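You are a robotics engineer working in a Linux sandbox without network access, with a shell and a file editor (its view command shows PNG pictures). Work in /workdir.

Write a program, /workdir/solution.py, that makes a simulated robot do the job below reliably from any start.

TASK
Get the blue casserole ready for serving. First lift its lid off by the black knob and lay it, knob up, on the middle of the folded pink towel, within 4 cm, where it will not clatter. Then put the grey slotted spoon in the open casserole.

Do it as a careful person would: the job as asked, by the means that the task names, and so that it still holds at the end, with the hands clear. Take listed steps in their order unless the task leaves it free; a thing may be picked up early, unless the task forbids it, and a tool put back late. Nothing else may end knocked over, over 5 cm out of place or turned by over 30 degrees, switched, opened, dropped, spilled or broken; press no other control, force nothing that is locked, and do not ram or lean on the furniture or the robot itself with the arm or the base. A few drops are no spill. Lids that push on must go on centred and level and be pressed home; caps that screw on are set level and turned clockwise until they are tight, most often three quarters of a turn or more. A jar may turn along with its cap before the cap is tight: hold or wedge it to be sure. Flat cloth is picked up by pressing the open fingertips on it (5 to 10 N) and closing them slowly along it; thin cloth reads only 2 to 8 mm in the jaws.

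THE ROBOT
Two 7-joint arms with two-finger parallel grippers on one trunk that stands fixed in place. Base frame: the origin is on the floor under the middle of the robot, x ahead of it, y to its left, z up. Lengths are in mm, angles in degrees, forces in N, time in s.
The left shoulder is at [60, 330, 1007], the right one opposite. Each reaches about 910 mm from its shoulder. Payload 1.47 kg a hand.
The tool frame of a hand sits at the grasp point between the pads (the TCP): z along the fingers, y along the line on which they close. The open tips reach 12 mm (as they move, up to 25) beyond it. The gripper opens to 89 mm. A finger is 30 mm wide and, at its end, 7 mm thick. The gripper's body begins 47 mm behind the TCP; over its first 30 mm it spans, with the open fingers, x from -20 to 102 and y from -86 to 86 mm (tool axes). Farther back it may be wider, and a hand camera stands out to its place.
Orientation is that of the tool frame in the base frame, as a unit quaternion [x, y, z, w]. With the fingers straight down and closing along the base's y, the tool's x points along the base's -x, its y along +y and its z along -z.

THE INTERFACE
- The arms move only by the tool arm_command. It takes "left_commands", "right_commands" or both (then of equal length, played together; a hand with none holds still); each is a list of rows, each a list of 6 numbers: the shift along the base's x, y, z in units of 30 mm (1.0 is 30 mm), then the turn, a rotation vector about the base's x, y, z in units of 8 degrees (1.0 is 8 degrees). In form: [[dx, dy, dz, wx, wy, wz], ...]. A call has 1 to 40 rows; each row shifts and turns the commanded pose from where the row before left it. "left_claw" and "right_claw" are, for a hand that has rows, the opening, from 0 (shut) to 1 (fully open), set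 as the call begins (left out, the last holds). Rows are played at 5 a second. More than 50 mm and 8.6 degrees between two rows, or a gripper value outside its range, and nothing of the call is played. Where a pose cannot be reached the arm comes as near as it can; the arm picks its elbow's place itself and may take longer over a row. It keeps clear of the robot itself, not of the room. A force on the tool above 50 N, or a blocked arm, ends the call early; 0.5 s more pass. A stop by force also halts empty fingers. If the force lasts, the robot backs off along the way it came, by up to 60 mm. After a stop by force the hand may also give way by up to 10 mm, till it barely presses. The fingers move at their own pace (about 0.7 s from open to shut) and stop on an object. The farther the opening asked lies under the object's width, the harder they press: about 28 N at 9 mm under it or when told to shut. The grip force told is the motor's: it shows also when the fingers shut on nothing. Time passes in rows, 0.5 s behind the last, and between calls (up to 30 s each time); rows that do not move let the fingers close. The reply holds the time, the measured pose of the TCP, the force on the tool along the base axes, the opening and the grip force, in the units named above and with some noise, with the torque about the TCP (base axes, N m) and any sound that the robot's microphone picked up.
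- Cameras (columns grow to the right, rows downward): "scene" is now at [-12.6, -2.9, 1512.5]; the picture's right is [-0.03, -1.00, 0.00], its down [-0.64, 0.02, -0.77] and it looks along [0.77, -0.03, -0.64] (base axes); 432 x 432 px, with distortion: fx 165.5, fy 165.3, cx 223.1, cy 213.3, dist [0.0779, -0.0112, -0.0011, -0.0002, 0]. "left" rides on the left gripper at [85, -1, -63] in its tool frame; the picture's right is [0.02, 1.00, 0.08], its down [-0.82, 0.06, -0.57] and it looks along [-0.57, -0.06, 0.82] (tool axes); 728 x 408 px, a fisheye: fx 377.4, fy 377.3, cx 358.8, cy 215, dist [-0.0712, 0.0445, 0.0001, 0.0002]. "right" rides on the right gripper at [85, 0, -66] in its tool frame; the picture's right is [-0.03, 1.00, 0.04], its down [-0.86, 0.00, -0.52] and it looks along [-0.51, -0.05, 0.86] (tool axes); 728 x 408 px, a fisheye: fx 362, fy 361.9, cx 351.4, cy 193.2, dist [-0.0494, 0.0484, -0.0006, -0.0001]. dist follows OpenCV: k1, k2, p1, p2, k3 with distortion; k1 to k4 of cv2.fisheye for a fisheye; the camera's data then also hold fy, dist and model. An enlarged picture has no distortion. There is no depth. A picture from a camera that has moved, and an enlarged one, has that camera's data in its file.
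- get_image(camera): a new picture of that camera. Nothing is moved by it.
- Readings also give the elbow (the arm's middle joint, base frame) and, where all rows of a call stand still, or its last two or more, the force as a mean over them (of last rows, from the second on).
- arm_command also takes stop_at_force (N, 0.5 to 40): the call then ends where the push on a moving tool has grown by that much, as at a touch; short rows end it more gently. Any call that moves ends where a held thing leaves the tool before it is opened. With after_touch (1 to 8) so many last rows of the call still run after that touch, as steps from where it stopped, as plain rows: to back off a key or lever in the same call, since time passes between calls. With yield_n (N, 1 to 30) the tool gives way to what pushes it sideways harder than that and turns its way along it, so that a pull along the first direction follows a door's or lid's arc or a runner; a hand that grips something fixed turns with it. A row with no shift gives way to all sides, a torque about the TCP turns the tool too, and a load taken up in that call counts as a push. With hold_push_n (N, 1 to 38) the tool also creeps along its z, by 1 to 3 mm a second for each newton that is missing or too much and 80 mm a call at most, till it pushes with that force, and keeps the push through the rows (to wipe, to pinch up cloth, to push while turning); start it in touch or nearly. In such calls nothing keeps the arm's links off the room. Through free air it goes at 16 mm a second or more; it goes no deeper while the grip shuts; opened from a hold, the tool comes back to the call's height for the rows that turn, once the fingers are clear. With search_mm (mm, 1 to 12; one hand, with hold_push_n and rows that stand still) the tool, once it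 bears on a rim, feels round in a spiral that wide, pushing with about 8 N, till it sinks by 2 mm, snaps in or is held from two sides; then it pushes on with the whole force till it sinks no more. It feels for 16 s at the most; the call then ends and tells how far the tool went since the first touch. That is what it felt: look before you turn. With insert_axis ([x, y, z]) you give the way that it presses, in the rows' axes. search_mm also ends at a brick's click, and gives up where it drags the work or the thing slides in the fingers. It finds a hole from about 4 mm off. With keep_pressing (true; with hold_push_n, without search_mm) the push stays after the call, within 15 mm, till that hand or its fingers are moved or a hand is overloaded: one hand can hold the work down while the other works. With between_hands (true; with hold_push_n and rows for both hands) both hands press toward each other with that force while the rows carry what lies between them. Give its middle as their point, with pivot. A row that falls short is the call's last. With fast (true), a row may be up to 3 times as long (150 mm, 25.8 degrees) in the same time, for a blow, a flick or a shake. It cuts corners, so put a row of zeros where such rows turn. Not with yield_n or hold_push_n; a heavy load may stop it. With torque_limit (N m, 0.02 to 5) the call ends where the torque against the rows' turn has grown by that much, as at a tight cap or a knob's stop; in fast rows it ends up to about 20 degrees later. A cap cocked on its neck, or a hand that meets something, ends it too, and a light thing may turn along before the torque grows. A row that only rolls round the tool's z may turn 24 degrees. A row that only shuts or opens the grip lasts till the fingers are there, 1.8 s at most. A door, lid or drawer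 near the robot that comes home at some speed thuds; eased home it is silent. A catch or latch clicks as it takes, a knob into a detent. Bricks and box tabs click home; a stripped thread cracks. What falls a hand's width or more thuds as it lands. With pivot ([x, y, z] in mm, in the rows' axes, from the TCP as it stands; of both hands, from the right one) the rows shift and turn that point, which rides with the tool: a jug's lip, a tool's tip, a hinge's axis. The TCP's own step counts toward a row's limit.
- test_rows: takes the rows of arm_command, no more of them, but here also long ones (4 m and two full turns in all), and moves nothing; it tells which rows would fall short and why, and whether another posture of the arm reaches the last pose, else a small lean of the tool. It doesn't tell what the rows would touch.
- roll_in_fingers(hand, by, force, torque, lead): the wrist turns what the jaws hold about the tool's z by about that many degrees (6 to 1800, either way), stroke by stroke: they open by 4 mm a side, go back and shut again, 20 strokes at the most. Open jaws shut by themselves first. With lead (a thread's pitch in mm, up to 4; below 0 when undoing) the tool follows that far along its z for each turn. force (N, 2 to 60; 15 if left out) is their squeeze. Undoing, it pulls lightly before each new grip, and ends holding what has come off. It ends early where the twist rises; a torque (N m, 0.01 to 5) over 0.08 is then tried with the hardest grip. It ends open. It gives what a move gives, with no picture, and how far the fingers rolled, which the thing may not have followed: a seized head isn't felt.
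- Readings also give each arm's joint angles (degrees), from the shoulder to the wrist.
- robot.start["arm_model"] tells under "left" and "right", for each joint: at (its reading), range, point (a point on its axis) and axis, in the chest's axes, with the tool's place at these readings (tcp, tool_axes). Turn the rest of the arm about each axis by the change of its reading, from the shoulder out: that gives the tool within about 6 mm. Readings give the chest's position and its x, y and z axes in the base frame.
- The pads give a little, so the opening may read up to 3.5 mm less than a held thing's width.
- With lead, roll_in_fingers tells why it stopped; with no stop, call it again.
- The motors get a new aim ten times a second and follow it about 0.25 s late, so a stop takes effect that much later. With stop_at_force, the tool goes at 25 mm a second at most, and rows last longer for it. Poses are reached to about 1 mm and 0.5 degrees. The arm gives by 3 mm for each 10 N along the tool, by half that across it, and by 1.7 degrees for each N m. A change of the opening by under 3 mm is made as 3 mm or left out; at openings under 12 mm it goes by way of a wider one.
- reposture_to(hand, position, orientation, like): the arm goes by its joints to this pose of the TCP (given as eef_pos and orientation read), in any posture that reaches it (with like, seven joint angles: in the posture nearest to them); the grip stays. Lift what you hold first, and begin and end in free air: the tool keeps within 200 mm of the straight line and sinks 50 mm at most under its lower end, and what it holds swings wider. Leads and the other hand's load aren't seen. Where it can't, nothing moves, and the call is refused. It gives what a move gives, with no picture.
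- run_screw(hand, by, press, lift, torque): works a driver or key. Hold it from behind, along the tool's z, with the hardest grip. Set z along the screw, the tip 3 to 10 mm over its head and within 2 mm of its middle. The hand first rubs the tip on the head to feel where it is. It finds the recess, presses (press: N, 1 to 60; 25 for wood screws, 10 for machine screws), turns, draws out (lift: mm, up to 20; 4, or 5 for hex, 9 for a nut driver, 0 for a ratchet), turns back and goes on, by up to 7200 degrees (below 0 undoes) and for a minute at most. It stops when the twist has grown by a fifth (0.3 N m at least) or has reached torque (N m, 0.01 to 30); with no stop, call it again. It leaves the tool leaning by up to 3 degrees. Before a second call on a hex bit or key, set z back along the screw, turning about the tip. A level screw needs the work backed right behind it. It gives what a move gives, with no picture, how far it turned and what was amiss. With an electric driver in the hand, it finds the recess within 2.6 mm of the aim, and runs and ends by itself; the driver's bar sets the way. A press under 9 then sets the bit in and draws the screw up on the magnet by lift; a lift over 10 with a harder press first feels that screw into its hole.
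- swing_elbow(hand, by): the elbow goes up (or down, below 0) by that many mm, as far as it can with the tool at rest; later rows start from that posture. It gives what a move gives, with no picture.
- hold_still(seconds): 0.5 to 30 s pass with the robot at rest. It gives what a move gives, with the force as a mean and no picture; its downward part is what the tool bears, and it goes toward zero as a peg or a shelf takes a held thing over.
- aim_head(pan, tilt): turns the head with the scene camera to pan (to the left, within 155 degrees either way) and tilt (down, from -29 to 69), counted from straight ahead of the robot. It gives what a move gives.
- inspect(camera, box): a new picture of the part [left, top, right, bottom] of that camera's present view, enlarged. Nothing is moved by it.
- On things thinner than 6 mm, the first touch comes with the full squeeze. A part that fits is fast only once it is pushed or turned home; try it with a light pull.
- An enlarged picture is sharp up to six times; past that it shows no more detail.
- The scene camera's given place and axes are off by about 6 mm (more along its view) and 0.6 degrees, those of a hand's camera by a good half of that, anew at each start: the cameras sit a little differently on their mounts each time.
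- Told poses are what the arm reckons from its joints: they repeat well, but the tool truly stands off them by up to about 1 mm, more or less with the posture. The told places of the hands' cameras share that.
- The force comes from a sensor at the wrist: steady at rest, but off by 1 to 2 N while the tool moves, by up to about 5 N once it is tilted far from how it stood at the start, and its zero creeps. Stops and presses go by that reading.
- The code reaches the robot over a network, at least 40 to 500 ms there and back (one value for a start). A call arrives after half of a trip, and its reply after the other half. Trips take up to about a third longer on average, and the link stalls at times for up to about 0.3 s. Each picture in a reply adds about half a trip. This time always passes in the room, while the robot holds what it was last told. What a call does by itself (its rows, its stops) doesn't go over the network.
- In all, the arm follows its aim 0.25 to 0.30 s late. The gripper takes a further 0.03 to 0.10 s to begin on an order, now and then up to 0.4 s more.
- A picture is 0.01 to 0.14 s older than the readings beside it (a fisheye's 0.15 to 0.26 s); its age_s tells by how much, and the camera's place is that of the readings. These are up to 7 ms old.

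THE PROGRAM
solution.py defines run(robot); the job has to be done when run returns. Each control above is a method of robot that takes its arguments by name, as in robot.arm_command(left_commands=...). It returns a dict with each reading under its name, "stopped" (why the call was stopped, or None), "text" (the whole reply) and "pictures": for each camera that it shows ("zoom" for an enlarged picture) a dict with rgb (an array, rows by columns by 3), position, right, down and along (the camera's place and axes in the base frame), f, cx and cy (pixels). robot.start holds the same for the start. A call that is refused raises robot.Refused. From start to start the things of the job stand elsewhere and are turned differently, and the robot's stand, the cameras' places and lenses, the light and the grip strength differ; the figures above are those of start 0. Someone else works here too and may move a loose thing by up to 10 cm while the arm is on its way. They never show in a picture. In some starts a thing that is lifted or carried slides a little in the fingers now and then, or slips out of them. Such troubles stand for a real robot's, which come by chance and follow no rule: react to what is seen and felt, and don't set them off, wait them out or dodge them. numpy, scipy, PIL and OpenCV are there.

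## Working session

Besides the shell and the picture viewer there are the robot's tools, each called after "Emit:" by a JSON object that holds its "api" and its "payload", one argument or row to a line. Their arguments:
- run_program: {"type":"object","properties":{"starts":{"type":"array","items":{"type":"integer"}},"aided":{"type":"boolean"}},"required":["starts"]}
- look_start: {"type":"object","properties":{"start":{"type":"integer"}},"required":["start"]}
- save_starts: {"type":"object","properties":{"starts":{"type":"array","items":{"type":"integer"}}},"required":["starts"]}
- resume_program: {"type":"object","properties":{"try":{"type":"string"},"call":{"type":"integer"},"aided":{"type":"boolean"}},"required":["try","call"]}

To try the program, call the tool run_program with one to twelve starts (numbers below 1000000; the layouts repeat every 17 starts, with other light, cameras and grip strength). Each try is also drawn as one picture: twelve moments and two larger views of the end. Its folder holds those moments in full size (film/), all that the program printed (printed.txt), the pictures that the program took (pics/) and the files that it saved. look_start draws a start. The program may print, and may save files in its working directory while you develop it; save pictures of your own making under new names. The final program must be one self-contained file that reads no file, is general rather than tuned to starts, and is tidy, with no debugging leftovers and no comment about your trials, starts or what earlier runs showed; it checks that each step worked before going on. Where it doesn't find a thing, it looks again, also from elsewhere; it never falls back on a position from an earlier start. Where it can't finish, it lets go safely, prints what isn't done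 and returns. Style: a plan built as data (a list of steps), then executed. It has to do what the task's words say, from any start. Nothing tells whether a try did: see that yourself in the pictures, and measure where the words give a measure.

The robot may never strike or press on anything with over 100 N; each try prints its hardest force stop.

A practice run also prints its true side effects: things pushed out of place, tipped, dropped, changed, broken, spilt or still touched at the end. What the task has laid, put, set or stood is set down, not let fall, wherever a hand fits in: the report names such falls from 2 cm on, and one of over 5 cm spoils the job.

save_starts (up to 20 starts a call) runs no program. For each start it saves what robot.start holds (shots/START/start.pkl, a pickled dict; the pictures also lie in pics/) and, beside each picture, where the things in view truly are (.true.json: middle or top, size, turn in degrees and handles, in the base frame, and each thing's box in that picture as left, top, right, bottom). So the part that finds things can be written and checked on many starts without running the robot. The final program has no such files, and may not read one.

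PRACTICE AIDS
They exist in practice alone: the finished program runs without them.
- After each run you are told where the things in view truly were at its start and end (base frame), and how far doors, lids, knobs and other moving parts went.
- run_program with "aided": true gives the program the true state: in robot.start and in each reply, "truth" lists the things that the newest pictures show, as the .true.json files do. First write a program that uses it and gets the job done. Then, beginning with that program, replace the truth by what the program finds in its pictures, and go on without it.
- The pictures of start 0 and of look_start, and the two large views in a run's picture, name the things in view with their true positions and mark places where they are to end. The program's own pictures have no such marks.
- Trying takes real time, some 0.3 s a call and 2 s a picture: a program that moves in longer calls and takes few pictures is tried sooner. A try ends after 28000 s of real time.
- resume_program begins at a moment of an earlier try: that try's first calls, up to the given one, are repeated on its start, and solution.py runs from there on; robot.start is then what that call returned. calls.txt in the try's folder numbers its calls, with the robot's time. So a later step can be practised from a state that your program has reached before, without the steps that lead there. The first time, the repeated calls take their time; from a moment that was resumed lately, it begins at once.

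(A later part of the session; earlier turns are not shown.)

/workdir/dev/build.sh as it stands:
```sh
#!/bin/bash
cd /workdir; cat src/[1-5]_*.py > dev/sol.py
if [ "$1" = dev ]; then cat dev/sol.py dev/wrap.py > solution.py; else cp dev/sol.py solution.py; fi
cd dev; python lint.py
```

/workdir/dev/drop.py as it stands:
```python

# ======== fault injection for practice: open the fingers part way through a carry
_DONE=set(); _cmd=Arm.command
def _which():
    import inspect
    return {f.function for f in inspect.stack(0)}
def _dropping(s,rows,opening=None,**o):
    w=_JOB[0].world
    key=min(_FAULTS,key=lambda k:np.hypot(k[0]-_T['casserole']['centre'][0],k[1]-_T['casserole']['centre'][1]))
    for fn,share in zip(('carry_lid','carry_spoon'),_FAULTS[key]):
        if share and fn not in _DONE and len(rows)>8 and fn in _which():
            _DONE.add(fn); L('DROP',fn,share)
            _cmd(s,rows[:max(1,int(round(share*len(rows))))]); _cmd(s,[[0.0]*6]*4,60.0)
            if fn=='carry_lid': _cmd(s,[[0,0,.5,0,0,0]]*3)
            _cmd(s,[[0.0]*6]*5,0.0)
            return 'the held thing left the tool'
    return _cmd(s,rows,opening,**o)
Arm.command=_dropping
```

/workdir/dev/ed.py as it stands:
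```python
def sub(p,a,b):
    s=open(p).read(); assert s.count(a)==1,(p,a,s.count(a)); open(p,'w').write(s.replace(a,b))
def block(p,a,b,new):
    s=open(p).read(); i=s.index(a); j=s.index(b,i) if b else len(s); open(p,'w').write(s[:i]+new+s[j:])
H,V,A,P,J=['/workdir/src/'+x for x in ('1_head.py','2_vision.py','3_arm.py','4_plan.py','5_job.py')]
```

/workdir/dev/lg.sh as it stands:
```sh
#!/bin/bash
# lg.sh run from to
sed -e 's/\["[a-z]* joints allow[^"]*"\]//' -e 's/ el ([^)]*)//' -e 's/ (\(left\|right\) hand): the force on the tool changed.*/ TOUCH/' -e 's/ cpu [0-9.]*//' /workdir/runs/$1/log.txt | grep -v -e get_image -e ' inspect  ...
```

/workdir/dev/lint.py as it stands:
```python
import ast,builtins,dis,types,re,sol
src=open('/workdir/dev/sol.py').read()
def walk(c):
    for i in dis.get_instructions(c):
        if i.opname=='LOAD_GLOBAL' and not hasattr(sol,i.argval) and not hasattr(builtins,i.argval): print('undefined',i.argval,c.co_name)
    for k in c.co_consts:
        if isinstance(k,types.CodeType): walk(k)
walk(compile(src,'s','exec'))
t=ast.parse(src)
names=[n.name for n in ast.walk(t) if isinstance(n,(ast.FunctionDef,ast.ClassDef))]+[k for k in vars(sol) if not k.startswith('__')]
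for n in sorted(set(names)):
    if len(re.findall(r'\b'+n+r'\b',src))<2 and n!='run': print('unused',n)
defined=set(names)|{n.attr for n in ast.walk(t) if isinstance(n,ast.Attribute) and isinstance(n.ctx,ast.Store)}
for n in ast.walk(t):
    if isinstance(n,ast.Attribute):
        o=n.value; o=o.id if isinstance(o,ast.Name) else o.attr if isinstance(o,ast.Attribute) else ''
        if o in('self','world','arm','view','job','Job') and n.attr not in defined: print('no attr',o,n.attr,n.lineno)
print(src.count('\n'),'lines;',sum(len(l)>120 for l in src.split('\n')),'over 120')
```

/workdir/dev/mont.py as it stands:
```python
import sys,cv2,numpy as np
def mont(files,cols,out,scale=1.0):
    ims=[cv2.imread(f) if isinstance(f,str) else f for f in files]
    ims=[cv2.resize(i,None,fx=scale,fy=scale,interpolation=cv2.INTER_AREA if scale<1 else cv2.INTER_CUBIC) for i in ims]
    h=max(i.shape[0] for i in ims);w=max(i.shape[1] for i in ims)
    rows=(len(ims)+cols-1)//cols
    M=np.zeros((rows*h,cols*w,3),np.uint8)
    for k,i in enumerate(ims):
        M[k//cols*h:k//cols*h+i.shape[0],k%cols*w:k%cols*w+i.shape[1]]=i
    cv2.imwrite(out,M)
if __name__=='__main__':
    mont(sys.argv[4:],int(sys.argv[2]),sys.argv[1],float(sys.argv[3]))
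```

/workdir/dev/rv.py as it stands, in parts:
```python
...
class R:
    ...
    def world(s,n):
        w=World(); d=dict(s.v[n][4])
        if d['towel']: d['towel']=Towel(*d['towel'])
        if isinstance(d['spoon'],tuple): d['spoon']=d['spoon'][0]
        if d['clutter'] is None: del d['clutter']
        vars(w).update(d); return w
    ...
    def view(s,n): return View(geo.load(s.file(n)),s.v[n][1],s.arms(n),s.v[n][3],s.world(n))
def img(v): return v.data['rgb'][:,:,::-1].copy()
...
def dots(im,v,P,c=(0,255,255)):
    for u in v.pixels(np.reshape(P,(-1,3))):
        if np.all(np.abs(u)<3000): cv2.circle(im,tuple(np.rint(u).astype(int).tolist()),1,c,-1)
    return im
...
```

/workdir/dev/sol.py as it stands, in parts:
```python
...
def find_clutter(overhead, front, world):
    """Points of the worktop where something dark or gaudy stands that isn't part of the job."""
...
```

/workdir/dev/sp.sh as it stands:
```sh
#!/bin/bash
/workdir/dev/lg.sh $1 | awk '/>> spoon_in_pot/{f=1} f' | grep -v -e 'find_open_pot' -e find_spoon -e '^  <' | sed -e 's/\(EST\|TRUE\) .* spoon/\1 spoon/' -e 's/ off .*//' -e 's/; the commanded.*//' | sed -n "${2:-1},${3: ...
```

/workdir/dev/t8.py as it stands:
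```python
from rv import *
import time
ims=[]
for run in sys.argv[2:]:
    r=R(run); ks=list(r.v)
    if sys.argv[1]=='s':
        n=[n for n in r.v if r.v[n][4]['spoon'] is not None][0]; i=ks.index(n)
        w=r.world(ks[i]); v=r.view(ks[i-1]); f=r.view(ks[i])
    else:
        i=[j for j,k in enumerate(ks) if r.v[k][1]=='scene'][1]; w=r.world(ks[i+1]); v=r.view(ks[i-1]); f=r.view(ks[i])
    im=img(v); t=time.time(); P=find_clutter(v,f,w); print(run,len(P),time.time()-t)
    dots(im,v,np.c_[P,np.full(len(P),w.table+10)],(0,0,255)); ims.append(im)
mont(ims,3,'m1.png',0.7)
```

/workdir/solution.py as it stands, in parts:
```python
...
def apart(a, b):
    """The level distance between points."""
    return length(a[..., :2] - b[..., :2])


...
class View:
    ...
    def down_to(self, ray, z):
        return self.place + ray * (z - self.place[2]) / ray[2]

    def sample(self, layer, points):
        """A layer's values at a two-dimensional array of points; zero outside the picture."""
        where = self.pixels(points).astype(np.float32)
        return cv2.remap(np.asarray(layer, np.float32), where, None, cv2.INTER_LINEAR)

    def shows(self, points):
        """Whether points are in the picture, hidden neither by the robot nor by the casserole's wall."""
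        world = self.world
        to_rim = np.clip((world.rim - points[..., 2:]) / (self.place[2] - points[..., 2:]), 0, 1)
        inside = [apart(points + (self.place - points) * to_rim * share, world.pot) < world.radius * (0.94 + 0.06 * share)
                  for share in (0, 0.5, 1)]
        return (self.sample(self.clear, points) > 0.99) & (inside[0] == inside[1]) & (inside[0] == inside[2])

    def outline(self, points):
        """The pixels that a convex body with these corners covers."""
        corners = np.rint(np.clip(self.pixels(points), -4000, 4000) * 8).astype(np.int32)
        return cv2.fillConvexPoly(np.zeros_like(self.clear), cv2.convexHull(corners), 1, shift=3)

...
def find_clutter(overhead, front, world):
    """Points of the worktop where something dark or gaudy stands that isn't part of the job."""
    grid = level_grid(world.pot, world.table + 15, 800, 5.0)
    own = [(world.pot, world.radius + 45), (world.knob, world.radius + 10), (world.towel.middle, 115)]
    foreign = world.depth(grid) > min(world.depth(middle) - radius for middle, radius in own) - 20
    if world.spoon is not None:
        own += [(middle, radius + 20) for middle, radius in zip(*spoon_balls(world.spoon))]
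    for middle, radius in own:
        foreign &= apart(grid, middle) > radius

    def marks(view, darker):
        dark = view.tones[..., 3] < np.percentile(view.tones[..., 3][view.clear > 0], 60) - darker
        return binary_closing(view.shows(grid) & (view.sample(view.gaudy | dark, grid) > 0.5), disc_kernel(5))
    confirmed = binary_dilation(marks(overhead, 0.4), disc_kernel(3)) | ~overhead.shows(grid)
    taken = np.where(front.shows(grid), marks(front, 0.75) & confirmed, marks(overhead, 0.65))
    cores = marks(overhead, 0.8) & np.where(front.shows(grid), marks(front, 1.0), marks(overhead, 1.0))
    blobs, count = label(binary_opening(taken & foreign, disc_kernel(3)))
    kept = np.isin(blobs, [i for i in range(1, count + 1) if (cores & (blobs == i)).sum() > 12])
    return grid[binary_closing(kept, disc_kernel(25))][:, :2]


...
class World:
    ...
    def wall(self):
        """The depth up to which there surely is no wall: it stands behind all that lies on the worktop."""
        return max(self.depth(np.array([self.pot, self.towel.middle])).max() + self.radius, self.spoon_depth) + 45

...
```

View /workdir/dev/m1.png

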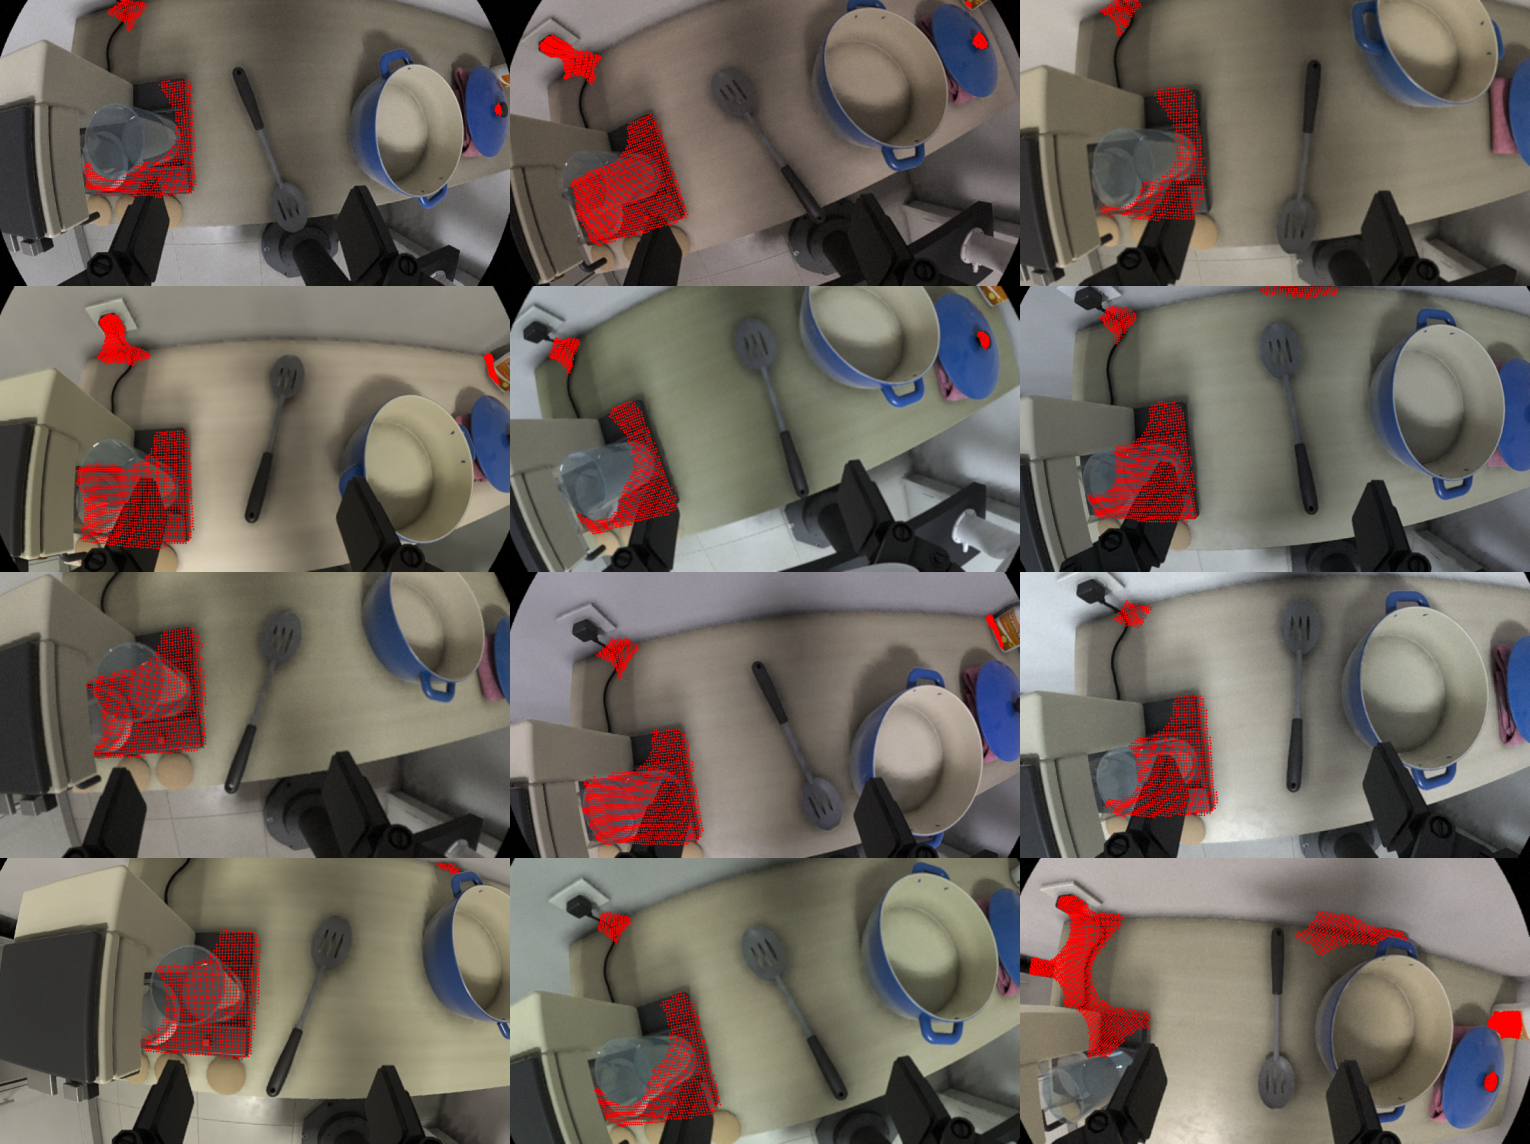

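```bash
cd /workdir/dev && cat > t17.py <<'EOF'
from rv import *
ims=[]
for run in sys.argv[1:]:
    r=R(run); ks=list(r.v)
    n=[n for n in r.v if r.v[n][4]['spoon'] is not None][0]; i=ks.index(n)
    w=r.world(ks[i]); v=r.view(ks[i-1]); f=r.view(ks[i]); P=find_clutter(v,f,w)
    for x in (f,v):
        im=img(x); dots(im,x,np.c_[P,np.full(len(P),w.table+15)][::3],(0,0,255))
        d=np.percentile(x.tones[...,3][x.clear>0],60)-x.tones[...,3]
        for lim,c in((0.75,(0,255,0)),(1.0,(255,255,0))): cv2.drawContours(im,cv2.findContours((d>lim).astype(np.uint8),cv2.RETR_LIST,cv2.CHAIN_APPROX_NONE)[0],-1,c,1)
        ims.append(cv2.resize(im,None,fx=408/im.shape[0],fy=408/im.shape[0]))
mont(ims,2,'m1.png',1)
EOF
python t17.py 015_start186 012_start14
```

```text
(no output)
```

View /workdir/dev/m1.png

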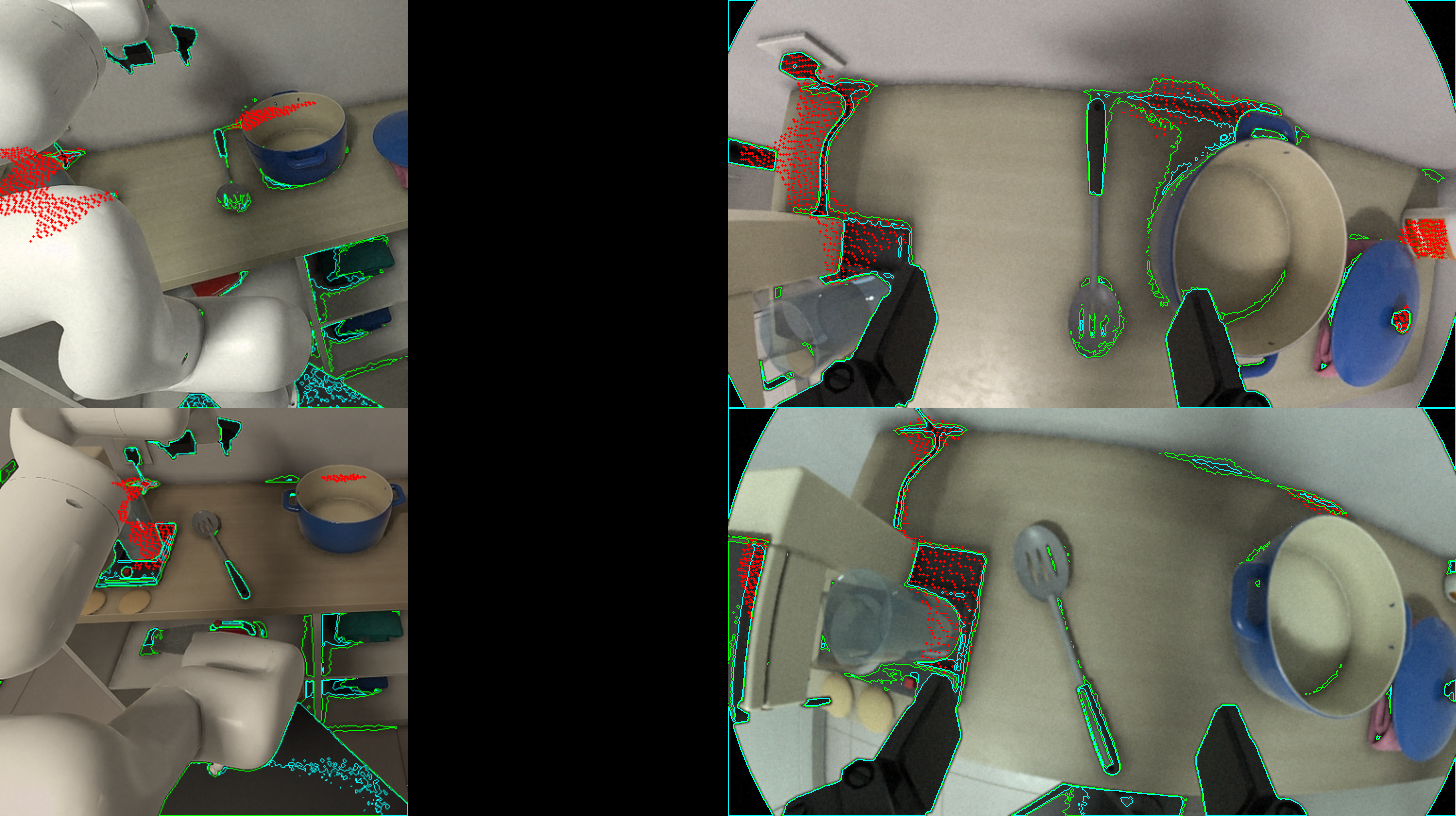

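```bash
cd /workdir && cat > /tmp/e.py <<'EOF'
import sys; sys.path.insert(0,'/workdir/dev')
from ed import *
block(V,'    def shows(self, points):','    def outline(self','''    def passes_pot(self, points):
        """Whether the lines of sight to these points pass the casserole's wall."""
        world = self.world
        to_rim = (self.place - points) * np.clip((world.rim - points[..., 2:]) / (self.place - points)[..., 2:], 0, 1)
        inside = [apart(points + to_rim * share, world.pot) < world.radius * (0.94 + 0.06 * share)
                  for share in (0, 0.5, 1)]
        return (inside[0] == inside[1]) & (inside[0] == inside[2])

    def shows(self, points):
        """Whether points are in the picture, hidden neither by the robot nor by the casserole."""
        return (self.sample(self.clear, points) > 0.99) & self.passes_pot(points)

''')
sub(V,'''    if world.spoon is not None:
        own += [(middle''','''    foreign &= front.passes_pot(grid)
    own.append((overhead.down_to(world.knob - overhead.place, world.table + 15), 55))
    if world.spoon is not None:
        own += [(middle''')
EOF
python /tmp/e.py && dev/build.sh dev; cd dev;  python t8.py s 015_start186 015_start170 015_start171; cd ..; cat dev/drop.py >> solution.py; echo '_FAULTS={(631,-4):(0,1.0),(627,28):(0,0.62),(634,54):(0,0.7),(762,-32):(0,1.0),(734,6):(0,0.85),(784,65):(0,0.9),(710,21):(0,0)}' >> solution.py
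```

```text
1558 lines; 16 over 120
015_start186 2437 0.2342832088470459
015_start170 965 0.23108267784118652
015_start171 2352 0.2223339080810547
```

Emit:
{"api": "run_program", "payload": {
  "starts": [170,171,176,179,172],
  "aided": true
}}

```text
start 170: the program ran to its end; ended at 150 s after 90 calls; force stops 0; side effects: slotted spoon was dropped, not set down; slotted spoon was let fall 12 cm into its place; picture: runs/017_start170/film.png
truly, at the start (base frame, mm): casserole lid middle [631.0, -4.0, 986.0], turned -163.0 degrees; folded hand towel middle [667.0, -314.0, 885.0], turned 179.0 degrees; slotted spoon middle [616.0, 260.0, 870.0], turned -164.0 degrees; casserole middle [631.0, -4.0, 912.0], turned -163.0 degrees; pad coffee maker lid latch middle [555.0, 519.0, 1107.0], slid to 0.0 (shut 0.0, open 20.0); pad coffee maker brew button middle [561.0, 515.0, 1077.0], slid to -0.0 (shut 0.0, open 3.0)
truly, at the end (base frame, mm): casserole lid middle [661.0, -313.0, 942.0], turned 170.0 degrees; folded hand towel middle [667.0, -314.0, 885.0], turned 179.0 degrees; slotted spoon middle [663.0, -21.0, 935.0], turned 148.0 degrees; casserole middle [631.0, -4.0, 912.0], turned -163.0 degrees; pad coffee maker lid latch middle [555.0, 519.0, 1107.0], slid to 0.0 (shut 0.0, open 20.0); pad coffee maker brew button middle [561.0, 515.0, 1077.0], slid to -0.0 (shut 0.0, open 3.0); pad coffee maker lid middle [625.0, 569.0, 1116.0], turned to -0.0 degrees (shut 0.0, open 100.0); water tank middle [652.0, 443.0, 963.0], turned 179.0 degrees; spray bottle trigger middle [780.0, -471.0, 1084.0], turned to -0.0 degrees (shut 0.0, open 20.0); pad coffee maker middle [658.0, 521.0, 984.0], turned -91.0 degrees; coffee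 pad middle [519.0, 457.0, 863.0], turned 179.0 degrees; coffee jug middle [599.0, 567.0, 940.0], turned -91.0 degrees; coffee pad middle [520.0, 535.0, 863.0], turned 179.0 degrees; spray bottle middle [773.0, -507.0, 994.0], turned -101.0 degrees; coffee pad middle [521.0, 613.0, 863.0], turned 179.0 degrees; donated book middle [825.0, -237.0, 1553.0], turned -91.0 degrees
truly, parts that move: pad coffee maker lid latch slides from 0 (shut) to 20 (open) mm: 0 at the start, 0 to 0 on the way, 0 at the end; pad coffee maker brew button slides from 0 (shut) to 3 (open) mm: -0 at the start, -0 to -0 on the way, -0 at the end; pad coffee maker lid turns from 0 (shut) to 100 (open) degrees: -0 at the start, -0 to -0 on the way, -0 at the end; warming plate switch slides from 0 (shut) to 20 (open) mm: 0 at the start, 0 to 0 on the way, 0 at the end; spray bottle trigger turns from 0 (shut) to 20 (open) degrees: -0 at the start, -0 to -0 on the way, -0 at the end; hand vacuum power button slides from 0 (shut) to 2 (open) mm: -0 at the start, -0 to -0 on the way, -0 at the end
Setback while trying to put the spoon in the casserole: the spoon has slipped out of the fingers
Done: the lid lies on the towel and the spoon is in the casserole.

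start 171: the program ran to its end; ended at 258 s after 126 calls; force stops 0; side effects: none; picture: runs/017_start171/film.png
truly, at the start (base frame, mm): casserole lid middle [627.0, 28.0, 988.0], turned -8.0 degrees; folded hand towel middle [661.0, -276.0, 880.0], turned -177.0 degrees; slotted spoon middle [575.0, 244.0, 865.0], turned 18.0 degrees; casserole middle [627.0, 28.0, 909.0], turned -8.0 degrees; pad coffee maker lid latch middle [487.0, 546.0, 1101.0], slid to 0.0 (shut 0.0, open 20.0); pad coffee maker brew button middle [493.0, 543.0, 1071.0], slid to -0.0 (shut 0.0, open 3.0)
truly, at the end (base frame, mm): casserole lid middle [658.0, -279.0, 939.0], turned -36.0 degrees; folded hand towel middle [661.0, -276.0, 880.0], turned -177.0 degrees; slotted spoon middle [609.0, -6.0, 934.0], turned 63.0 degrees; casserole middle [627.0, 28.0, 909.0], turned -8.0 degrees; pad coffee maker lid latch middle [487.0, 546.0, 1101.0], slid to 0.0 (shut 0.0, open 20.0); pad coffee maker brew button middle [493.0, 543.0, 1071.0], slid to -0.0 (shut 0.0, open 3.0); pad coffee maker lid middle [553.0, 601.0, 1111.0], turned to -0.0 degrees (shut 0.0, open 100.0); water tank middle [589.0, 478.0, 957.0], turned -177.0 degrees; pad coffee maker middle [590.0, 556.0, 978.0], turned -87.0 degrees; warming plate switch middle [515.0, 492.0, 883.0], slid to 0.0 (shut 0.0, open 20.0); coffee pad middle [452.0, 471.0, 857.0], turned -170.0 degrees; coffee jug middle [528.0, 598.0, 935.0], turned -87.0 degrees; spray bottle trigger middle [890.0, -473.0, 1079.0], turned to -0.0 degrees (shut 0.0, open 20.0); coffee pad middle [451.0, 560.0, 857.0], turned -177.0 degrees; spray bottle middle [855.0, -485.0, 988.0], turned -161.0 degrees; coffee pad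 middle [449.0, 658.0, 857.0], turned -157.0 degrees
truly, parts that move: pad coffee maker lid latch slides from 0 (shut) to 20 (open) mm: 0 at the start, 0 to 0 on the way, 0 at the end; pad coffee maker brew button slides from 0 (shut) to 3 (open) mm: -0 at the start, -0 to -0 on the way, -0 at the end; pad coffee maker lid turns from 0 (shut) to 100 (open) degrees: -0 at the start, -0 to -0 on the way, -0 at the end; warming plate switch slides from 0 (shut) to 20 (open) mm: 0 at the start, 0 to 0 on the way, 0 at the end; spray bottle trigger turns from 0 (shut) to 20 (open) degrees: -0 at the start, -0 to -0 on the way, -0 at the end; hand vacuum power button slides from 0 (shut) to 2 (open) mm: -0 at the start, -0 to -0 on the way, -0 at the end
Setback while trying to put the spoon in the casserole: the spoon has slipped out of the fingers
Setback while trying to put the spoon in the casserole: the spoon has slipped out of the fingers
Setback while trying to put the spoon in the casserole: the spoon has slipped out of the fingers
Done: the lid lies on the towel and the spoon is in the casserole.

start 176: the program ran to its end; ended at 160 s after 94 calls; force stops 0; side effects: slotted spoon was let fall 5 cm into its place; picture: runs/017_start176/film.png
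truly, at the start (base frame, mm): casserole lid middle [762.0, -32.0, 999.0], turned 0.0 degrees; folded hand towel middle [723.0, -294.0, 891.0], turned -12.0 degrees; slotted spoon middle [759.0, 212.0, 876.0], turned 6.0 degrees; casserole middle [762.0, -32.0, 920.0], turned 0.0 degrees
truly, at the end (base frame, mm): casserole lid middle [724.0, -292.0, 950.0], turned -21.0 degrees; folded hand towel middle [723.0, -294.0, 891.0], turned -12.0 degrees; slotted spoon middle [729.0, -12.0, 945.0], turned -28.0 degrees; casserole middle [762.0, -32.0, 920.0], turned 0.0 degrees; pad coffee maker brew button middle [610.0, 508.0, 1082.0], slid to -0.0 (shut 0.0, open 3.0); pad coffee maker lid middle [674.0, 562.0, 1122.0], turned to -0.0 degrees (shut 0.0, open 100.0); water tank middle [701.0, 436.0, 968.0], turned 179.0 degrees; warming plate switch middle [628.0, 455.0, 894.0], slid to 0.0 (shut 0.0, open 20.0); coffee pad middle [568.0, 450.0, 868.0], turned 179.0 degrees; pad coffee maker middle [707.0, 514.0, 989.0], turned -91.0 degrees; coffee jug middle [648.0, 560.0, 946.0], turned -91.0 degrees; coffee pad middle [569.0, 528.0, 868.0], turned 179.0 degrees; spray bottle trigger middle [853.0, -531.0, 1090.0], turned to -0.0 degrees (shut 0.0, open 20.0); coffee pad middle [570.0, 606.0, 868.0], turned 179.0 degrees; spray bottle middle [818.0, -542.0, 999.0], turned -163.0 degrees
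truly, parts that move: pad coffee maker lid latch slides from 0 (shut) to 20 (open) mm: 0 at the start, 0 to 0 on the way, 0 at the end; pad coffee maker brew button slides from 0 (shut) to 3 (open) mm: -0 at the start, -0 to -0 on the way, -0 at the end; pad coffee maker lid turns from 0 (shut) to 100 (open) degrees: -0 at the start, -0 to -0 on the way, -0 at the end; warming plate switch slides from 0 (shut) to 20 (open) mm: 0 at the start, 0 to 0 on the way, 0 at the end; spray bottle trigger turns from 0 (shut) to 20 (open) degrees: -0 at the start, -0 to -0 on the way, -0 at the end; hand vacuum power button slides from 0 (shut) to 2 (open) mm: -0 at the start, -0 to -0 on the way, -0 at the end
Setback while trying to put the spoon in the casserole: the spoon has slipped out of the fingers
Done: the lid lies on the towel and the spoon is in the casserole.

start 179: the program ran to its end; ended at 219 s after 117 calls; force stops 0; side effects: none; picture: runs/017_start179/film.png
truly, at the start (base frame, mm): casserole lid middle [734.0, 6.0, 984.0], turned 170.0 degrees; folded hand towel middle [665.0, -336.0, 878.0], turned -82.0 degrees; slotted spoon middle [602.0, 325.0, 863.0], turned -22.0 degrees; casserole middle [734.0, 6.0, 907.0], turned 170.0 degrees
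truly, at the end (base frame, mm): casserole lid middle [665.0, -338.0, 936.0], turned 143.0 degrees; folded hand towel middle [665.0, -336.0, 878.0], turned -82.0 degrees; slotted spoon middle [757.0, -24.0, 931.0], turned 130.0 degrees; casserole middle [735.0, 7.0, 907.0], turned 170.0 degrees; pad coffee maker lid latch middle [524.0, 542.0, 1099.0], slid to 0.0 (shut 0.0, open 20.0); pad coffee maker brew button middle [530.0, 539.0, 1070.0], slid to -0.0 (shut 0.0, open 3.0); pad coffee maker lid middle [590.0, 596.0, 1109.0], turned to -0.0 degrees (shut 0.0, open 100.0); water tank middle [625.0, 473.0, 956.0], turned -177.0 degrees; warming plate switch middle [551.0, 487.0, 881.0], slid to 0.0 (shut 0.0, open 20.0); pad coffee maker middle [626.0, 551.0, 977.0], turned -87.0 degrees; coffee pad middle [491.0, 478.0, 856.0], turned -177.0 degrees; coffee jug middle [565.0, 593.0, 933.0], turned -87.0 degrees; spray bottle trigger middle [918.0, -443.0, 1077.0], turned to -0.0 degrees (shut 0.0, open 20.0); coffee pad middle [488.0, 556.0, 856.0], turned -177.0 degrees; spray bottle middle [922.0, -480.0, 986.0], turned -83.0 degrees; coffee pad middle [484.0, 670.0, 856.0], turned 164.0 degrees
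truly, parts that move: pad coffee maker lid latch slides from 0 (shut) to 20 (open) mm: 0 at the start, 0 to 0 on the way, 0 at the end; pad coffee maker brew button slides from 0 (shut) to 3 (open) mm: -0 at the start, -0 to -0 on the way, -0 at the end; pad coffee maker lid turns from 0 (shut) to 100 (open) degrees: -0 at the start, -0 to -0 on the way, -0 at the end; warming plate switch slides from 0 (shut) to 20 (open) mm: 0 at the start, 0 to 0 on the way, 0 at the end; spray bottle trigger turns from 0 (shut) to 20 (open) degrees: -0 at the start, -0 to -0 on the way, -0 at the end
Setback while trying to put the spoon in the casserole: the spoon has slipped out of the fingers
Setback while trying to put the spoon in the casserole: there is no safe hold on the spoon
Done: the lid lies on the towel and the spoon is in the casserole.

start 172: the program ran to its end; ended at 242 s after 124 calls; force stops 0; side effects: casserole was pushed out of place; picture: runs/017_start172/film.png
truly, at the start (base frame, mm): casserole lid middle [784.0, 65.0, 995.0], turned 92.0 degrees; folded hand towel middle [659.0, -240.0, 889.0], turned 90.0 degrees; slotted spoon middle [589.0, 282.0, 874.0], turned 172.0 degrees; casserole middle [784.0, 65.0, 917.0], turned 92.0 degrees; pad coffee maker lid latch middle [496.0, 556.0, 1110.0], slid to 0.0 (shut 0.0, open 20.0)
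truly, at the end (base frame, mm): casserole lid middle [654.0, -235.0, 947.0], turned 73.0 degrees; folded hand towel middle [659.0, -240.0, 889.0], turned 90.0 degrees; slotted spoon middle [843.0, -12.0, 942.0], turned 121.0 degrees; casserole middle [815.0, 17.0, 917.0], turned 82.0 degrees; spray bottle trigger middle [838.0, -454.0, 1088.0], turned to -0.0 degrees (shut 0.0, open 20.0); spray bottle middle [855.0, -486.0, 997.0], turned -62.0 degrees
truly, parts that move: pad coffee maker lid latch slides from 0 (shut) to 20 (open) mm: 0 at the start, 0 to 0 on the way, 0 at the end; pad coffee maker brew button slides from 0 (shut) to 3 (open) mm: -0 at the start, -0 to -0 on the way, -0 at the end; pad coffee maker lid turns from 0 (shut) to 100 (open) degrees: -0 at the start, -0 to -0 on the way, -0 at the end; warming plate switch slides from 0 (shut) to 20 (open) mm: 0 at the start, 0 to 0 on the way, 0 at the end; spray bottle trigger turns from 0 (shut) to 20 (open) degrees: -0 at the start, -0 to -0 on the way, -0 at the end
Setback while trying to put the spoon in the casserole: the fingers stand 0 mm apart instead of 10
Setback while trying to put the spoon in the casserole: the spoon has slipped out of the fingers
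Setback while trying to put the spoon in the casserole: there is no safe way for the spoon
Setback while trying to put the spoon in the casserole: there is no safe way for the spoon
Setback while trying to put the spoon in the casserole: the left arm can't reach along its way
Setback while trying to put the spoon in the casserole: the left arm can't reach along its way
Setback while trying to put the spoon in the casserole: the left arm can't reach along its way
Setback while trying to put the spoon in the casserole: the left arm can't reach along its way
Setback while trying to put the spoon in the casserole: the left arm can't reach along its way
Setback while trying to put the spoon in the casserole: the left arm can't reach along its way
Setback while trying to put the spoon in the casserole: the left arm can't reach along its way
Setback while trying to put the spoon in the casserole: the left arm can't reach along its way
Not done: put the spoon in the casserole; see that the lid is still on the towel; take the hands clear
```

```bash
cd /workdir && for s in 170 176; do dev/sp.sh 017_start$s | awk '/DROP/{f=1} />> lid_on_towel/{f=0} f' | sed -e 's/ q ([^)]*)//' -e 's/ T ([^)]*)//' | cut -c1-130 | awk '/>> choose_hold/{g=1} g||/TRUE/'; echo; done
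```

```text
      TRUE spoon (740,-65,980) 151.0 29 [852.0, 1019.0]
>> choose_hold
      . plan_carry carry left cost 0 room 29 hold (39,0,20) (-15,-0) rest False end (739,-70,985) yaw 148 
>> reach_for_spoon
    66 t112.5 l n11  (697.1,-46.2,1042.4) F (-0.2,0.5,-0.3) w 41.0  
    67 t113.8 l n3 6 (698.1,-47.0,1027.5) F (-0.1,1.0,-0.6) w 41.0  
      EST spoon (735,-67,983) (151,28,0)
>> grip_spoon
    69 t115.0 l n2  (696.8,-44.8,1020.5) F (-0.1,0.5,-0.1) w 41.0  
    70 t117.2 l n8 6 (697.4,-45.7,989.8) F (-0.1,0.5,-0.4) w 41.0  
    71 t119.6 l n9 4 (698.3,-45.8,976.1) F (0.2,0.4,-0.3) w 41.0  
    72 t121.4 l n5  (698.1,-46.2,976.1) F (0.0,0.4,-0.2) w 20.9  
      TRUE spoon (737,-69,980) 150.0 29 [852.0, 1019.0]
>> carry_spoon
      . plan_route carry left cost 0 room 29 hold (39,0,20) (-15,-0) rest False end (739,-70,985) yaw 149 
    73 t123.2 l n6  (707.6,-49.7,1017.0) F (-0.1,0.3,-1.0) w 20.9  
      EST spoon (745,-73,1021) (148,32,-0)
      TRUE spoon (746,-73,1024) 148.0 33 [879.0, 1067.0]
>> set_spoon_down
    76 t125.3 l n5  (703.3,-48.5,1004.0) F (0.0,0.3,-0.9) w 20.9  
    77 t130.0 l n24 3 (703.6,-46.3,977.2) F (-0.8,0.9,0.1) w 20.9 stopped in row 21 TOUCH
    78 t132.1 l n5  (703.6,-46.4,977.3) F (-0.3,0.1,-0.3) w 45.6  
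    79 t134.7 l n10  (703.3,-46.5,1091.4) F (-0.2,0.2,-0.4) w 45.6  
      EST spoon (741,-69,980) (149,31,0)
      TRUE spoon (737,-68,980) 148.0 29 [851.0, 1019.0]
>> spoon_in_pot
    80 t136.9 l n8  (620.4,-43.5,1168.6) F (0.1,0.2,-0.3) w 88.5  
    82 t139.1 l n7  (660.6,25.7,1168.3) F (-0.1,0.2,-0.3) w 88.5  
      . best_spoon spoon (732.7,-70.8,977.2) (147.8,27.2,-0.1) score 0.83
      EST spoon (733,-71,977) (148,27,-0)

      TRUE spoon (606,30,1013) -23.0 34 [857.0, 1059.0]
>> choose_hold
      . plan_carry carry left cost 6 room 26 hold (33,0,20) (45,0) rest False end (641,33,995) yaw -29 
>> reach_for_spoon
    69 t118.9 l n10  (637.0,12.7,1065.7) F (0.1,0.3,0.3) w 41.2  
    70 t120.2 l n3 6 (635.9,13.3,1050.4) F (-0.4,0.5,0.1) w 41.2  
      EST spoon (601,29,1007) (-24,32,-1)
>> grip_spoon
    72 t121.5 l n2  (636.3,13.3,1044.8) F (-0.2,0.3,0.3) w 41.2  
    73 t124.0 l n8 6 (636.9,14.3,1014.1) F (-0.2,0.4,0.5) w 41.2  
    74 t126.6 l n10 4 (636.5,12.9,1000.7) F (0.0,0.3,0.3) w 41.2  
    75 t128.5 l n5  (636.4,12.9,1000.6) F (-0.3,0.2,0.4) w 21.1  
      TRUE spoon (605,26,1013) -22.0 34 [858.0, 1058.0]
>> carry_spoon
      . plan_route carry left cost 0 room 26 hold (33,0,20) (45,0) rest False end (641,34,995) yaw -29 
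    76 t130.6 l n7  (667.9,18.4,1029.9) F (-0.1,0.2,-0.5) w 21.1  
      EST spoon (634,37,1030) (-29,32,0)
      TRUE spoon (638,35,1042) -28.0 33 [888.0, 1088.0]
>> set_spoon_down
    79 t132.9 l n5  (674.1,16.0,1016.9) F (-0.1,0.3,-0.5) w 21.1  
    80 t138.4 l n24 3 (674.5,15.5,983.7) F (-0.2,0.2,-0.2) w 21.1  
    82 t140.6 l n5  (674.6,14.9,983.9) F (1.4,-1.6,0.6) w 44.9  
    83 t143.3 l n10  (674.4,15.7,1091.6) F (-0.1,0.3,0.3) w 44.9  
      EST spoon (641,34,983) (-29,30,0)
      TRUE spoon (647,32,992) -28.0 29 [857.0, 1033.0]
>> spoon_in_pot
    84 t145.4 l n7  (650.4,-17.8,1173.2) F (-0.3,0.6,0.1) w 88.8  
    86 t147.7 l n7  (687.1,53.3,1171.7) F (-0.6,0.5,0.3) w 88.8  
      . best_spoon spoon (646.4,27.3,986.7) (-28.2,28.7,0.4) score 0.80
      EST spoon (646,27,987) (-28,29,0)
```

```bash
cd /workdir && dev/sp.sh 017_start172 | sed -e 's/ T ([^)]*)//' | cut -c1-150 | head -128
```

```text
>> spoon_in_pot
      . best_spoon spoon (699.1,273.1,870.7) (171.9,0.0,0.0) score 0.68
    43 t71.0 r n7  (599.1,-285.9,1172.3) q (18,-12,-12,108,-4,50,3) F (0.6,0.7,0.8) w 88.9  
    44 t73.5 l n9  (580.1,247.6,1171.6) q (1,-14,8,111,-1,50,5) F (0.3,0.1,0.2) w 88.9  
    46 t75.9 l n7  (587.3,327.2,1171.1) q (-1,-14,0,112,4,49,-7) F (0.1,-0.1,0.2) w 88.9  
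      . best_spoon spoon (695.7,270.5,860.6) (171.9,1.5,0.0) score 0.78
      EST spoon (696,270,871) (172,0,0)
>> choose_hold
      . plan_carry carry left cost 6 room 23 hold (84,0,21) (-22,-0) rest False end (891,-20,993) yaw 140 
>> reach_for_spoon
    49 t80.4 l n11  (612.7,282.1,1042.7) q (1,-2,3,114,2,45,-4) F (0.2,0.0,0.1) w 28.9  
    50 t85.5 l n22 6 (613.0,282.6,937.1) q (1,5,3,125,2,28,-6) F (0.0,0.0,0.2) w 28.9  
      EST spoon (690,269,871) (173,0,0)
      TRUE spoon (700,196,871) 162.0 0 [863.0, 885.0]
>> grip_spoon
    52 t87.3 l n4  (607.8,279.0,929.9) q (2,5,3,126,1,27,-3) F (0.3,0.0,0.2) w 28.9  
    53 t89.6 l n8 6 (606.8,278.7,899.2) q (2,8,3,128,1,22,-3) F (0.0,0.1,0.2) w 28.9  
    54 t92.2 l n14 4 (606.7,278.9,891.4) q (2,8,3,129,0,20,-2) F (0.1,0.0,0.4) w 28.9 stopped in row 9 TOUCH
    55 t93.2 l n2  (606.9,278.9,893.6) q (2,8,3,129,0,21,-2) F (0.2,0.0,0.1) w 28.9  
    56 t95.3 l n5  (606.9,278.9,893.6) q (2,8,3,129,0,21,-2) F (0.0,0.0,0.2) w 0.0  
      TRUE spoon (699,196,871) 162.0 0 [863.0, 885.0]
## Setback while trying to put the spoon in the casserole: the fingers stand 0 mm apart instead of 10
>> let_go
    57 t97.2 l n5  (606.9,278.9,893.6) q (2,8,3,129,0,21,-2) F (0.2,0.1,0.2) w 19.9  
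    58 t100.9 l n15  (606.1,278.5,1092.2) q (2,-4,3,109,1,53,-2) F (0.3,0.0,0.2) w 19.9  
>> spoon_in_pot
    59 t103.0 l n7  (571.0,242.5,1171.5) q (4,-16,6,113,-1,50,5) F (0.0,0.1,0.2) w 88.9  
    61 t105.4 l n7  (578.5,321.7,1171.3) q (2,-16,-2,113,4,50,-7) F (0.1,0.0,0.3) w 88.9  
      . best_spoon spoon (704.6,199.5,871.0) (162.5,2.2,0.0) score 0.74
      EST spoon (705,200,871) (162,0,0)
>> choose_hold
      . plan_carry carry left cost 6 room 23 hold (84,0,21) (-22,-0) rest False end (891,-20,993) yaw 140 
>> reach_for_spoon
    64 t110.3 l n13  (625.1,224.6,1042.9) q (7,2,3,110,4,46,-10) F (0.2,0.0,0.2) w 29.6  
    65 t115.4 l n22 6 (624.8,224.6,937.4) q (7,8,3,120,5,30,-11) F (0.3,0.1,0.4) w 29.6  
      EST spoon (704,200,871) (164,0,0)
>> grip_spoon
    67 t117.2 l n4  (623.4,223.2,929.1) q (8,9,3,121,4,28,-8) F (0.2,0.1,0.3) w 29.6  
    68 t119.5 l n8 6 (623.2,222.2,898.9) q (8,12,3,123,4,23,-8) F (0.2,0.1,0.5) w 29.6  
    69 t122.0 l n13 4 (623.4,221.9,891.6) q (8,12,3,123,3,22,-8) F (0.0,0.2,0.8) w 29.6 stopped in row 9 TOUCH
    70 t123.0 l n2  (622.9,222.1,893.9) q (8,12,3,123,3,22,-7) F (0.3,0.1,0.0) w 29.6  
    71 t124.9 l n5  (622.9,222.0,894.0) q (8,12,3,123,3,22,-8) F (0.2,0.0,0.4) w 9.4  
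      TRUE spoon (701,200,871) 164.0 1 [862.0, 886.0]
>> carry_spoon
      . plan_route carry left cost 3 room 23 hold (84,0,21) (-22,-0) rest False end (891,-20,993) yaw 140 
DROP carry_spoon 0.9
    72 t130.8 l n26  (820.8,39.7,1128.9) q (10,41,15,57,13,34,-29) F (0.4,0.2,0.0) w 9.0  
    73 t132.7 l n4  (820.8,39.5,1128.5) q (10,41,15,57,13,34,-29) F (0.3,0.3,0.3) w 60.5  
    74 t134.8 l n5  (820.8,39.5,1128.5) q (10,41,15,57,13,34,-29) F (0.2,0.2,0.4) w 0.0  
      EST spoon (886,-12,1152) (142,30,0)
      TRUE spoon (885,-20,980) 141.0 0 [972.0, 995.0]
## Setback while trying to put the spoon in the casserole: the spoon has slipped out of the fingers
>> let_go
    75 t136.7 l n5  (820.8,39.5,1128.5) q (10,41,15,57,13,34,-29) F (0.6,0.1,0.3) w 19.9  
>> spoon_in_pot
    76 t138.6 l n6  (771.2,12.4,1166.3) q (26,33,-3,60,-2,42,4) F (0.5,0.1,0.3) w 88.9  
    78 t141.0 l n7  (800.6,84.8,1166.1) q (18,34,-0,58,3,43,-4) F (0.3,0.0,0.1) w 88.9  
      . best_spoon None 
      . best_spoon spoon (893.0,-19.7,981.4) (140.8,3.1,0.1) score 0.74
      EST spoon (893,-20,981) (141,3,0)
>> choose_hold
      . plan_carry carry left cost 38 room 3 hold (116,5,23) (-30,12) rest False end (895,-98,993) yaw 120 
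>> reach_for_spoon
    81 t150.9 l n29  (798.7,51.5,1056.4) q (35,44,-27,56,24,48,148) F (0.5,0.2,-0.1) w 29.6  
    82 t152.2 l n3 6 (798.6,50.7,1043.4) q (35,45,-26,58,25,47,148) F (0.4,0.0,0.1) w 29.6  
      EST spoon (896,-30,982) (139,3,-0)
>> grip_spoon
    84 t154.0 l n4  (804.9,43.8,1036.2) q (34,47,-25,54,25,47,146) F (0.2,0.1,0.2) w 29.6  
    85 t156.3 l n8 6 (803.5,43.4,1007.3) q (35,47,-25,60,26,42,145) F (0.5,0.2,0.1) w 29.6  
    86 t159.0 l n10 4 (805.3,45.3,991.7) q (34,47,-24,61,27,40,144) F (0.3,0.0,0.3) w 29.6  
    87 t160.9 l n5  (805.3,45.2,992.1) q (34,47,-24,61,27,40,144) F (0.5,0.2,0.4) w 9.4  
      TRUE spoon (886,-19,980) 140.0 4 [969.0, 997.0]
>> carry_spoon
      . plan_route None 
## Setback while trying to put the spoon in the casserole: there is no safe way for the spoon
>> let_go
    88 t161.8 l n1 6 (805.4,45.2,992.0) q (34,47,-24,62,27,40,144) F (-0.4,0.5,3.7) w 9.4  
    89 t163.7 l n5  (804.9,45.1,988.2) q (34,47,-24,62,27,40,144) F (0.5,0.1,0.1) w 30.8  
    90 t166.0 l n8  (804.5,45.0,1076.7) q (31,48,-25,45,25,55,148) F (0.2,0.1,0.2) w 30.8  
      TRUE spoon (886,-20,980) 140.0 0 [972.0, 995.0]
>> spoon_in_pot
    91 t171.7 l n25  (758.6,10.3,1166.5) q (27,33,-3,58,-1,48,4) F (0.5,0.1,0.1) w 88.9  
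    93 t174.0 l n7  (787.6,84.6,1167.3) q (19,33,-1,57,3,48,-5) F (0.4,0.1,0.1) w 88.9  
      . best_spoon spoon (891.7,-19.0,981.8) (140.3,3.1,0.1) score 0.78
      EST spoon (892,-19,982) (140,3,0)
>> choose_hold
      . plan_carry carry left cost 38 room 3 hold (116,5,23) (-30,12) rest False end (895,-98,993) yaw 120 
>> reach_for_spoon
    96 t182.4 l n29  (797.9,53.0,1058.5) q (36,44,-28,56,26,49,147) F (0.5,0.1,0.2) w 30.0  
    97 t183.9 l n4 6 (799.2,51.7,1043.3) q (36,45,-28,58,27,47,146) F (0.5,0.1,0.3) w 30.0  
      EST spoon (895,-29,982) (138,3,-0)
>> grip_spoon
    99 t185.7 l n4  (804.1,45.7,1036.3) q (34,47,-26,55,27,47,144) F (0.4,0.3,0.1) w 30.0  
    100 t188.0 l n8 6 (804.8,45.3,1007.7) q (35,47,-26,59,28,43,143) F (0.3,0.2,0.5) w 30.0  
    101 t190.7 l n10 4 (804.8,45.3,992.4) q (35,47,-25,61,29,41,142) F (0.4,0.1,0.2) w 30.0  
    102 t192.8 l n5  (804.8,45.3,992.2) q (35,47,-25,61,29,41,142) F (0.4,0.2,0.2) w 9.0  
      TRUE spoon (885,-21,980) 139.0 1 [971.0, 995.0]
>> carry_spoon
      . plan_route None 
## Setback while trying to put the spoon in the casserole: there is no safe way for the spoon
>> let_go
    103 t193.7 l n1 6 (804.8,45.2,992.2) q (35,47,-25,61,29,41,142) F (0.3,0.2,3.2) w 9.0  
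    104 t195.6 l n5  (804.9,45.2,989.3) q (35,48,-25,62,29,40,142) F (0.3,0.2,0.2) w 30.8  
    105 t197.9 l n8  (804.6,44.9,1076.6) q (32,48,-26,45,26,55,147) F (0.5,0.1,0.0) w 30.8  
      TRUE spoon (885,-21,980) 139.0 0 [972.0, 995.0]
>> spoon_in_pot
    106 t203.4 l n24  (758.6,11.6,1167.4) q (28,33,-5,58,0,48,3) F (0.4,0.1,0.1) w 88.9  
    108 t205.7 l n7  (788.4,86.1,1167.2) q (20,33,-3,57,5,48,-6) F (0.4,0.2,0.2) w 88.9  
      . best_spoon spoon (892.2,-20.9,979.7) (139.3,1.6,0.0) score 0.78
      EST spoon (892,-21,980) (139,2,0)
>> choose_hold
      . plan_carry carry left cost 38 room 3 hold (116,5,23) (-30,12) rest False end (895,-98,993) yaw 120 
>> reach_for_spoon
    111 t214.2 l n29  (801.5,52.0,1060.8) q (33,47,-26,50,25,53,148) F (0.4,0.3,0.2) w 29.6  
    112 t215.7 l n4 6 (800.5,51.2,1043.8) q (35,47,-29,54,28,51,145) F (0.3,0.1,0.0) w 29.6  
      EST spoon (891,-29,980) (137,2,-0)
>> grip_spoon
    114 t217.5 l n4  (802.1,47.0,1037.7) q (34,48,-28,52,28,51,144) F (0.5,0.3,0.1) w 29.6  
    115 t220.1 l n8 6 (802.2,46.6,1007.2) q (35,47,-27,58,29,46,142) F (0.3,-0.3,-0.4) w 29.6  
    116 t222.8 l n10 4 (802.5,47.5,993.1) q (36,48,-27,60,29,44,142) F (0.7,0.9,0.0) w 29.6  
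    117 t224.7 l n5  (802.2,47.1,993.1) q (36,48,-27,60,29,44,142) F (0.4,0.3,0.2) w 9.0  
      TRUE spoon (883,-22,980) 138.0 0 [971.0, 995.0]
>> carry_spoon
      . plan_route carry left cost 23 room 3 hold (116,5,23) (-30,12) rest False end (895,-98,993) yaw 120 
    118 t227.8 l n12  (838.7,-10.1,1117.3) q (21,50,-3,46,52,35,110) F (0.5,0.0,-0.6) w 9.0  
      EST spoon (898,-104,1159) (120,32,-0)
      TRUE spoon (891,-94,1160) 121.0 30 [1021.0, 1201.0]
>> set_spoon_down
```

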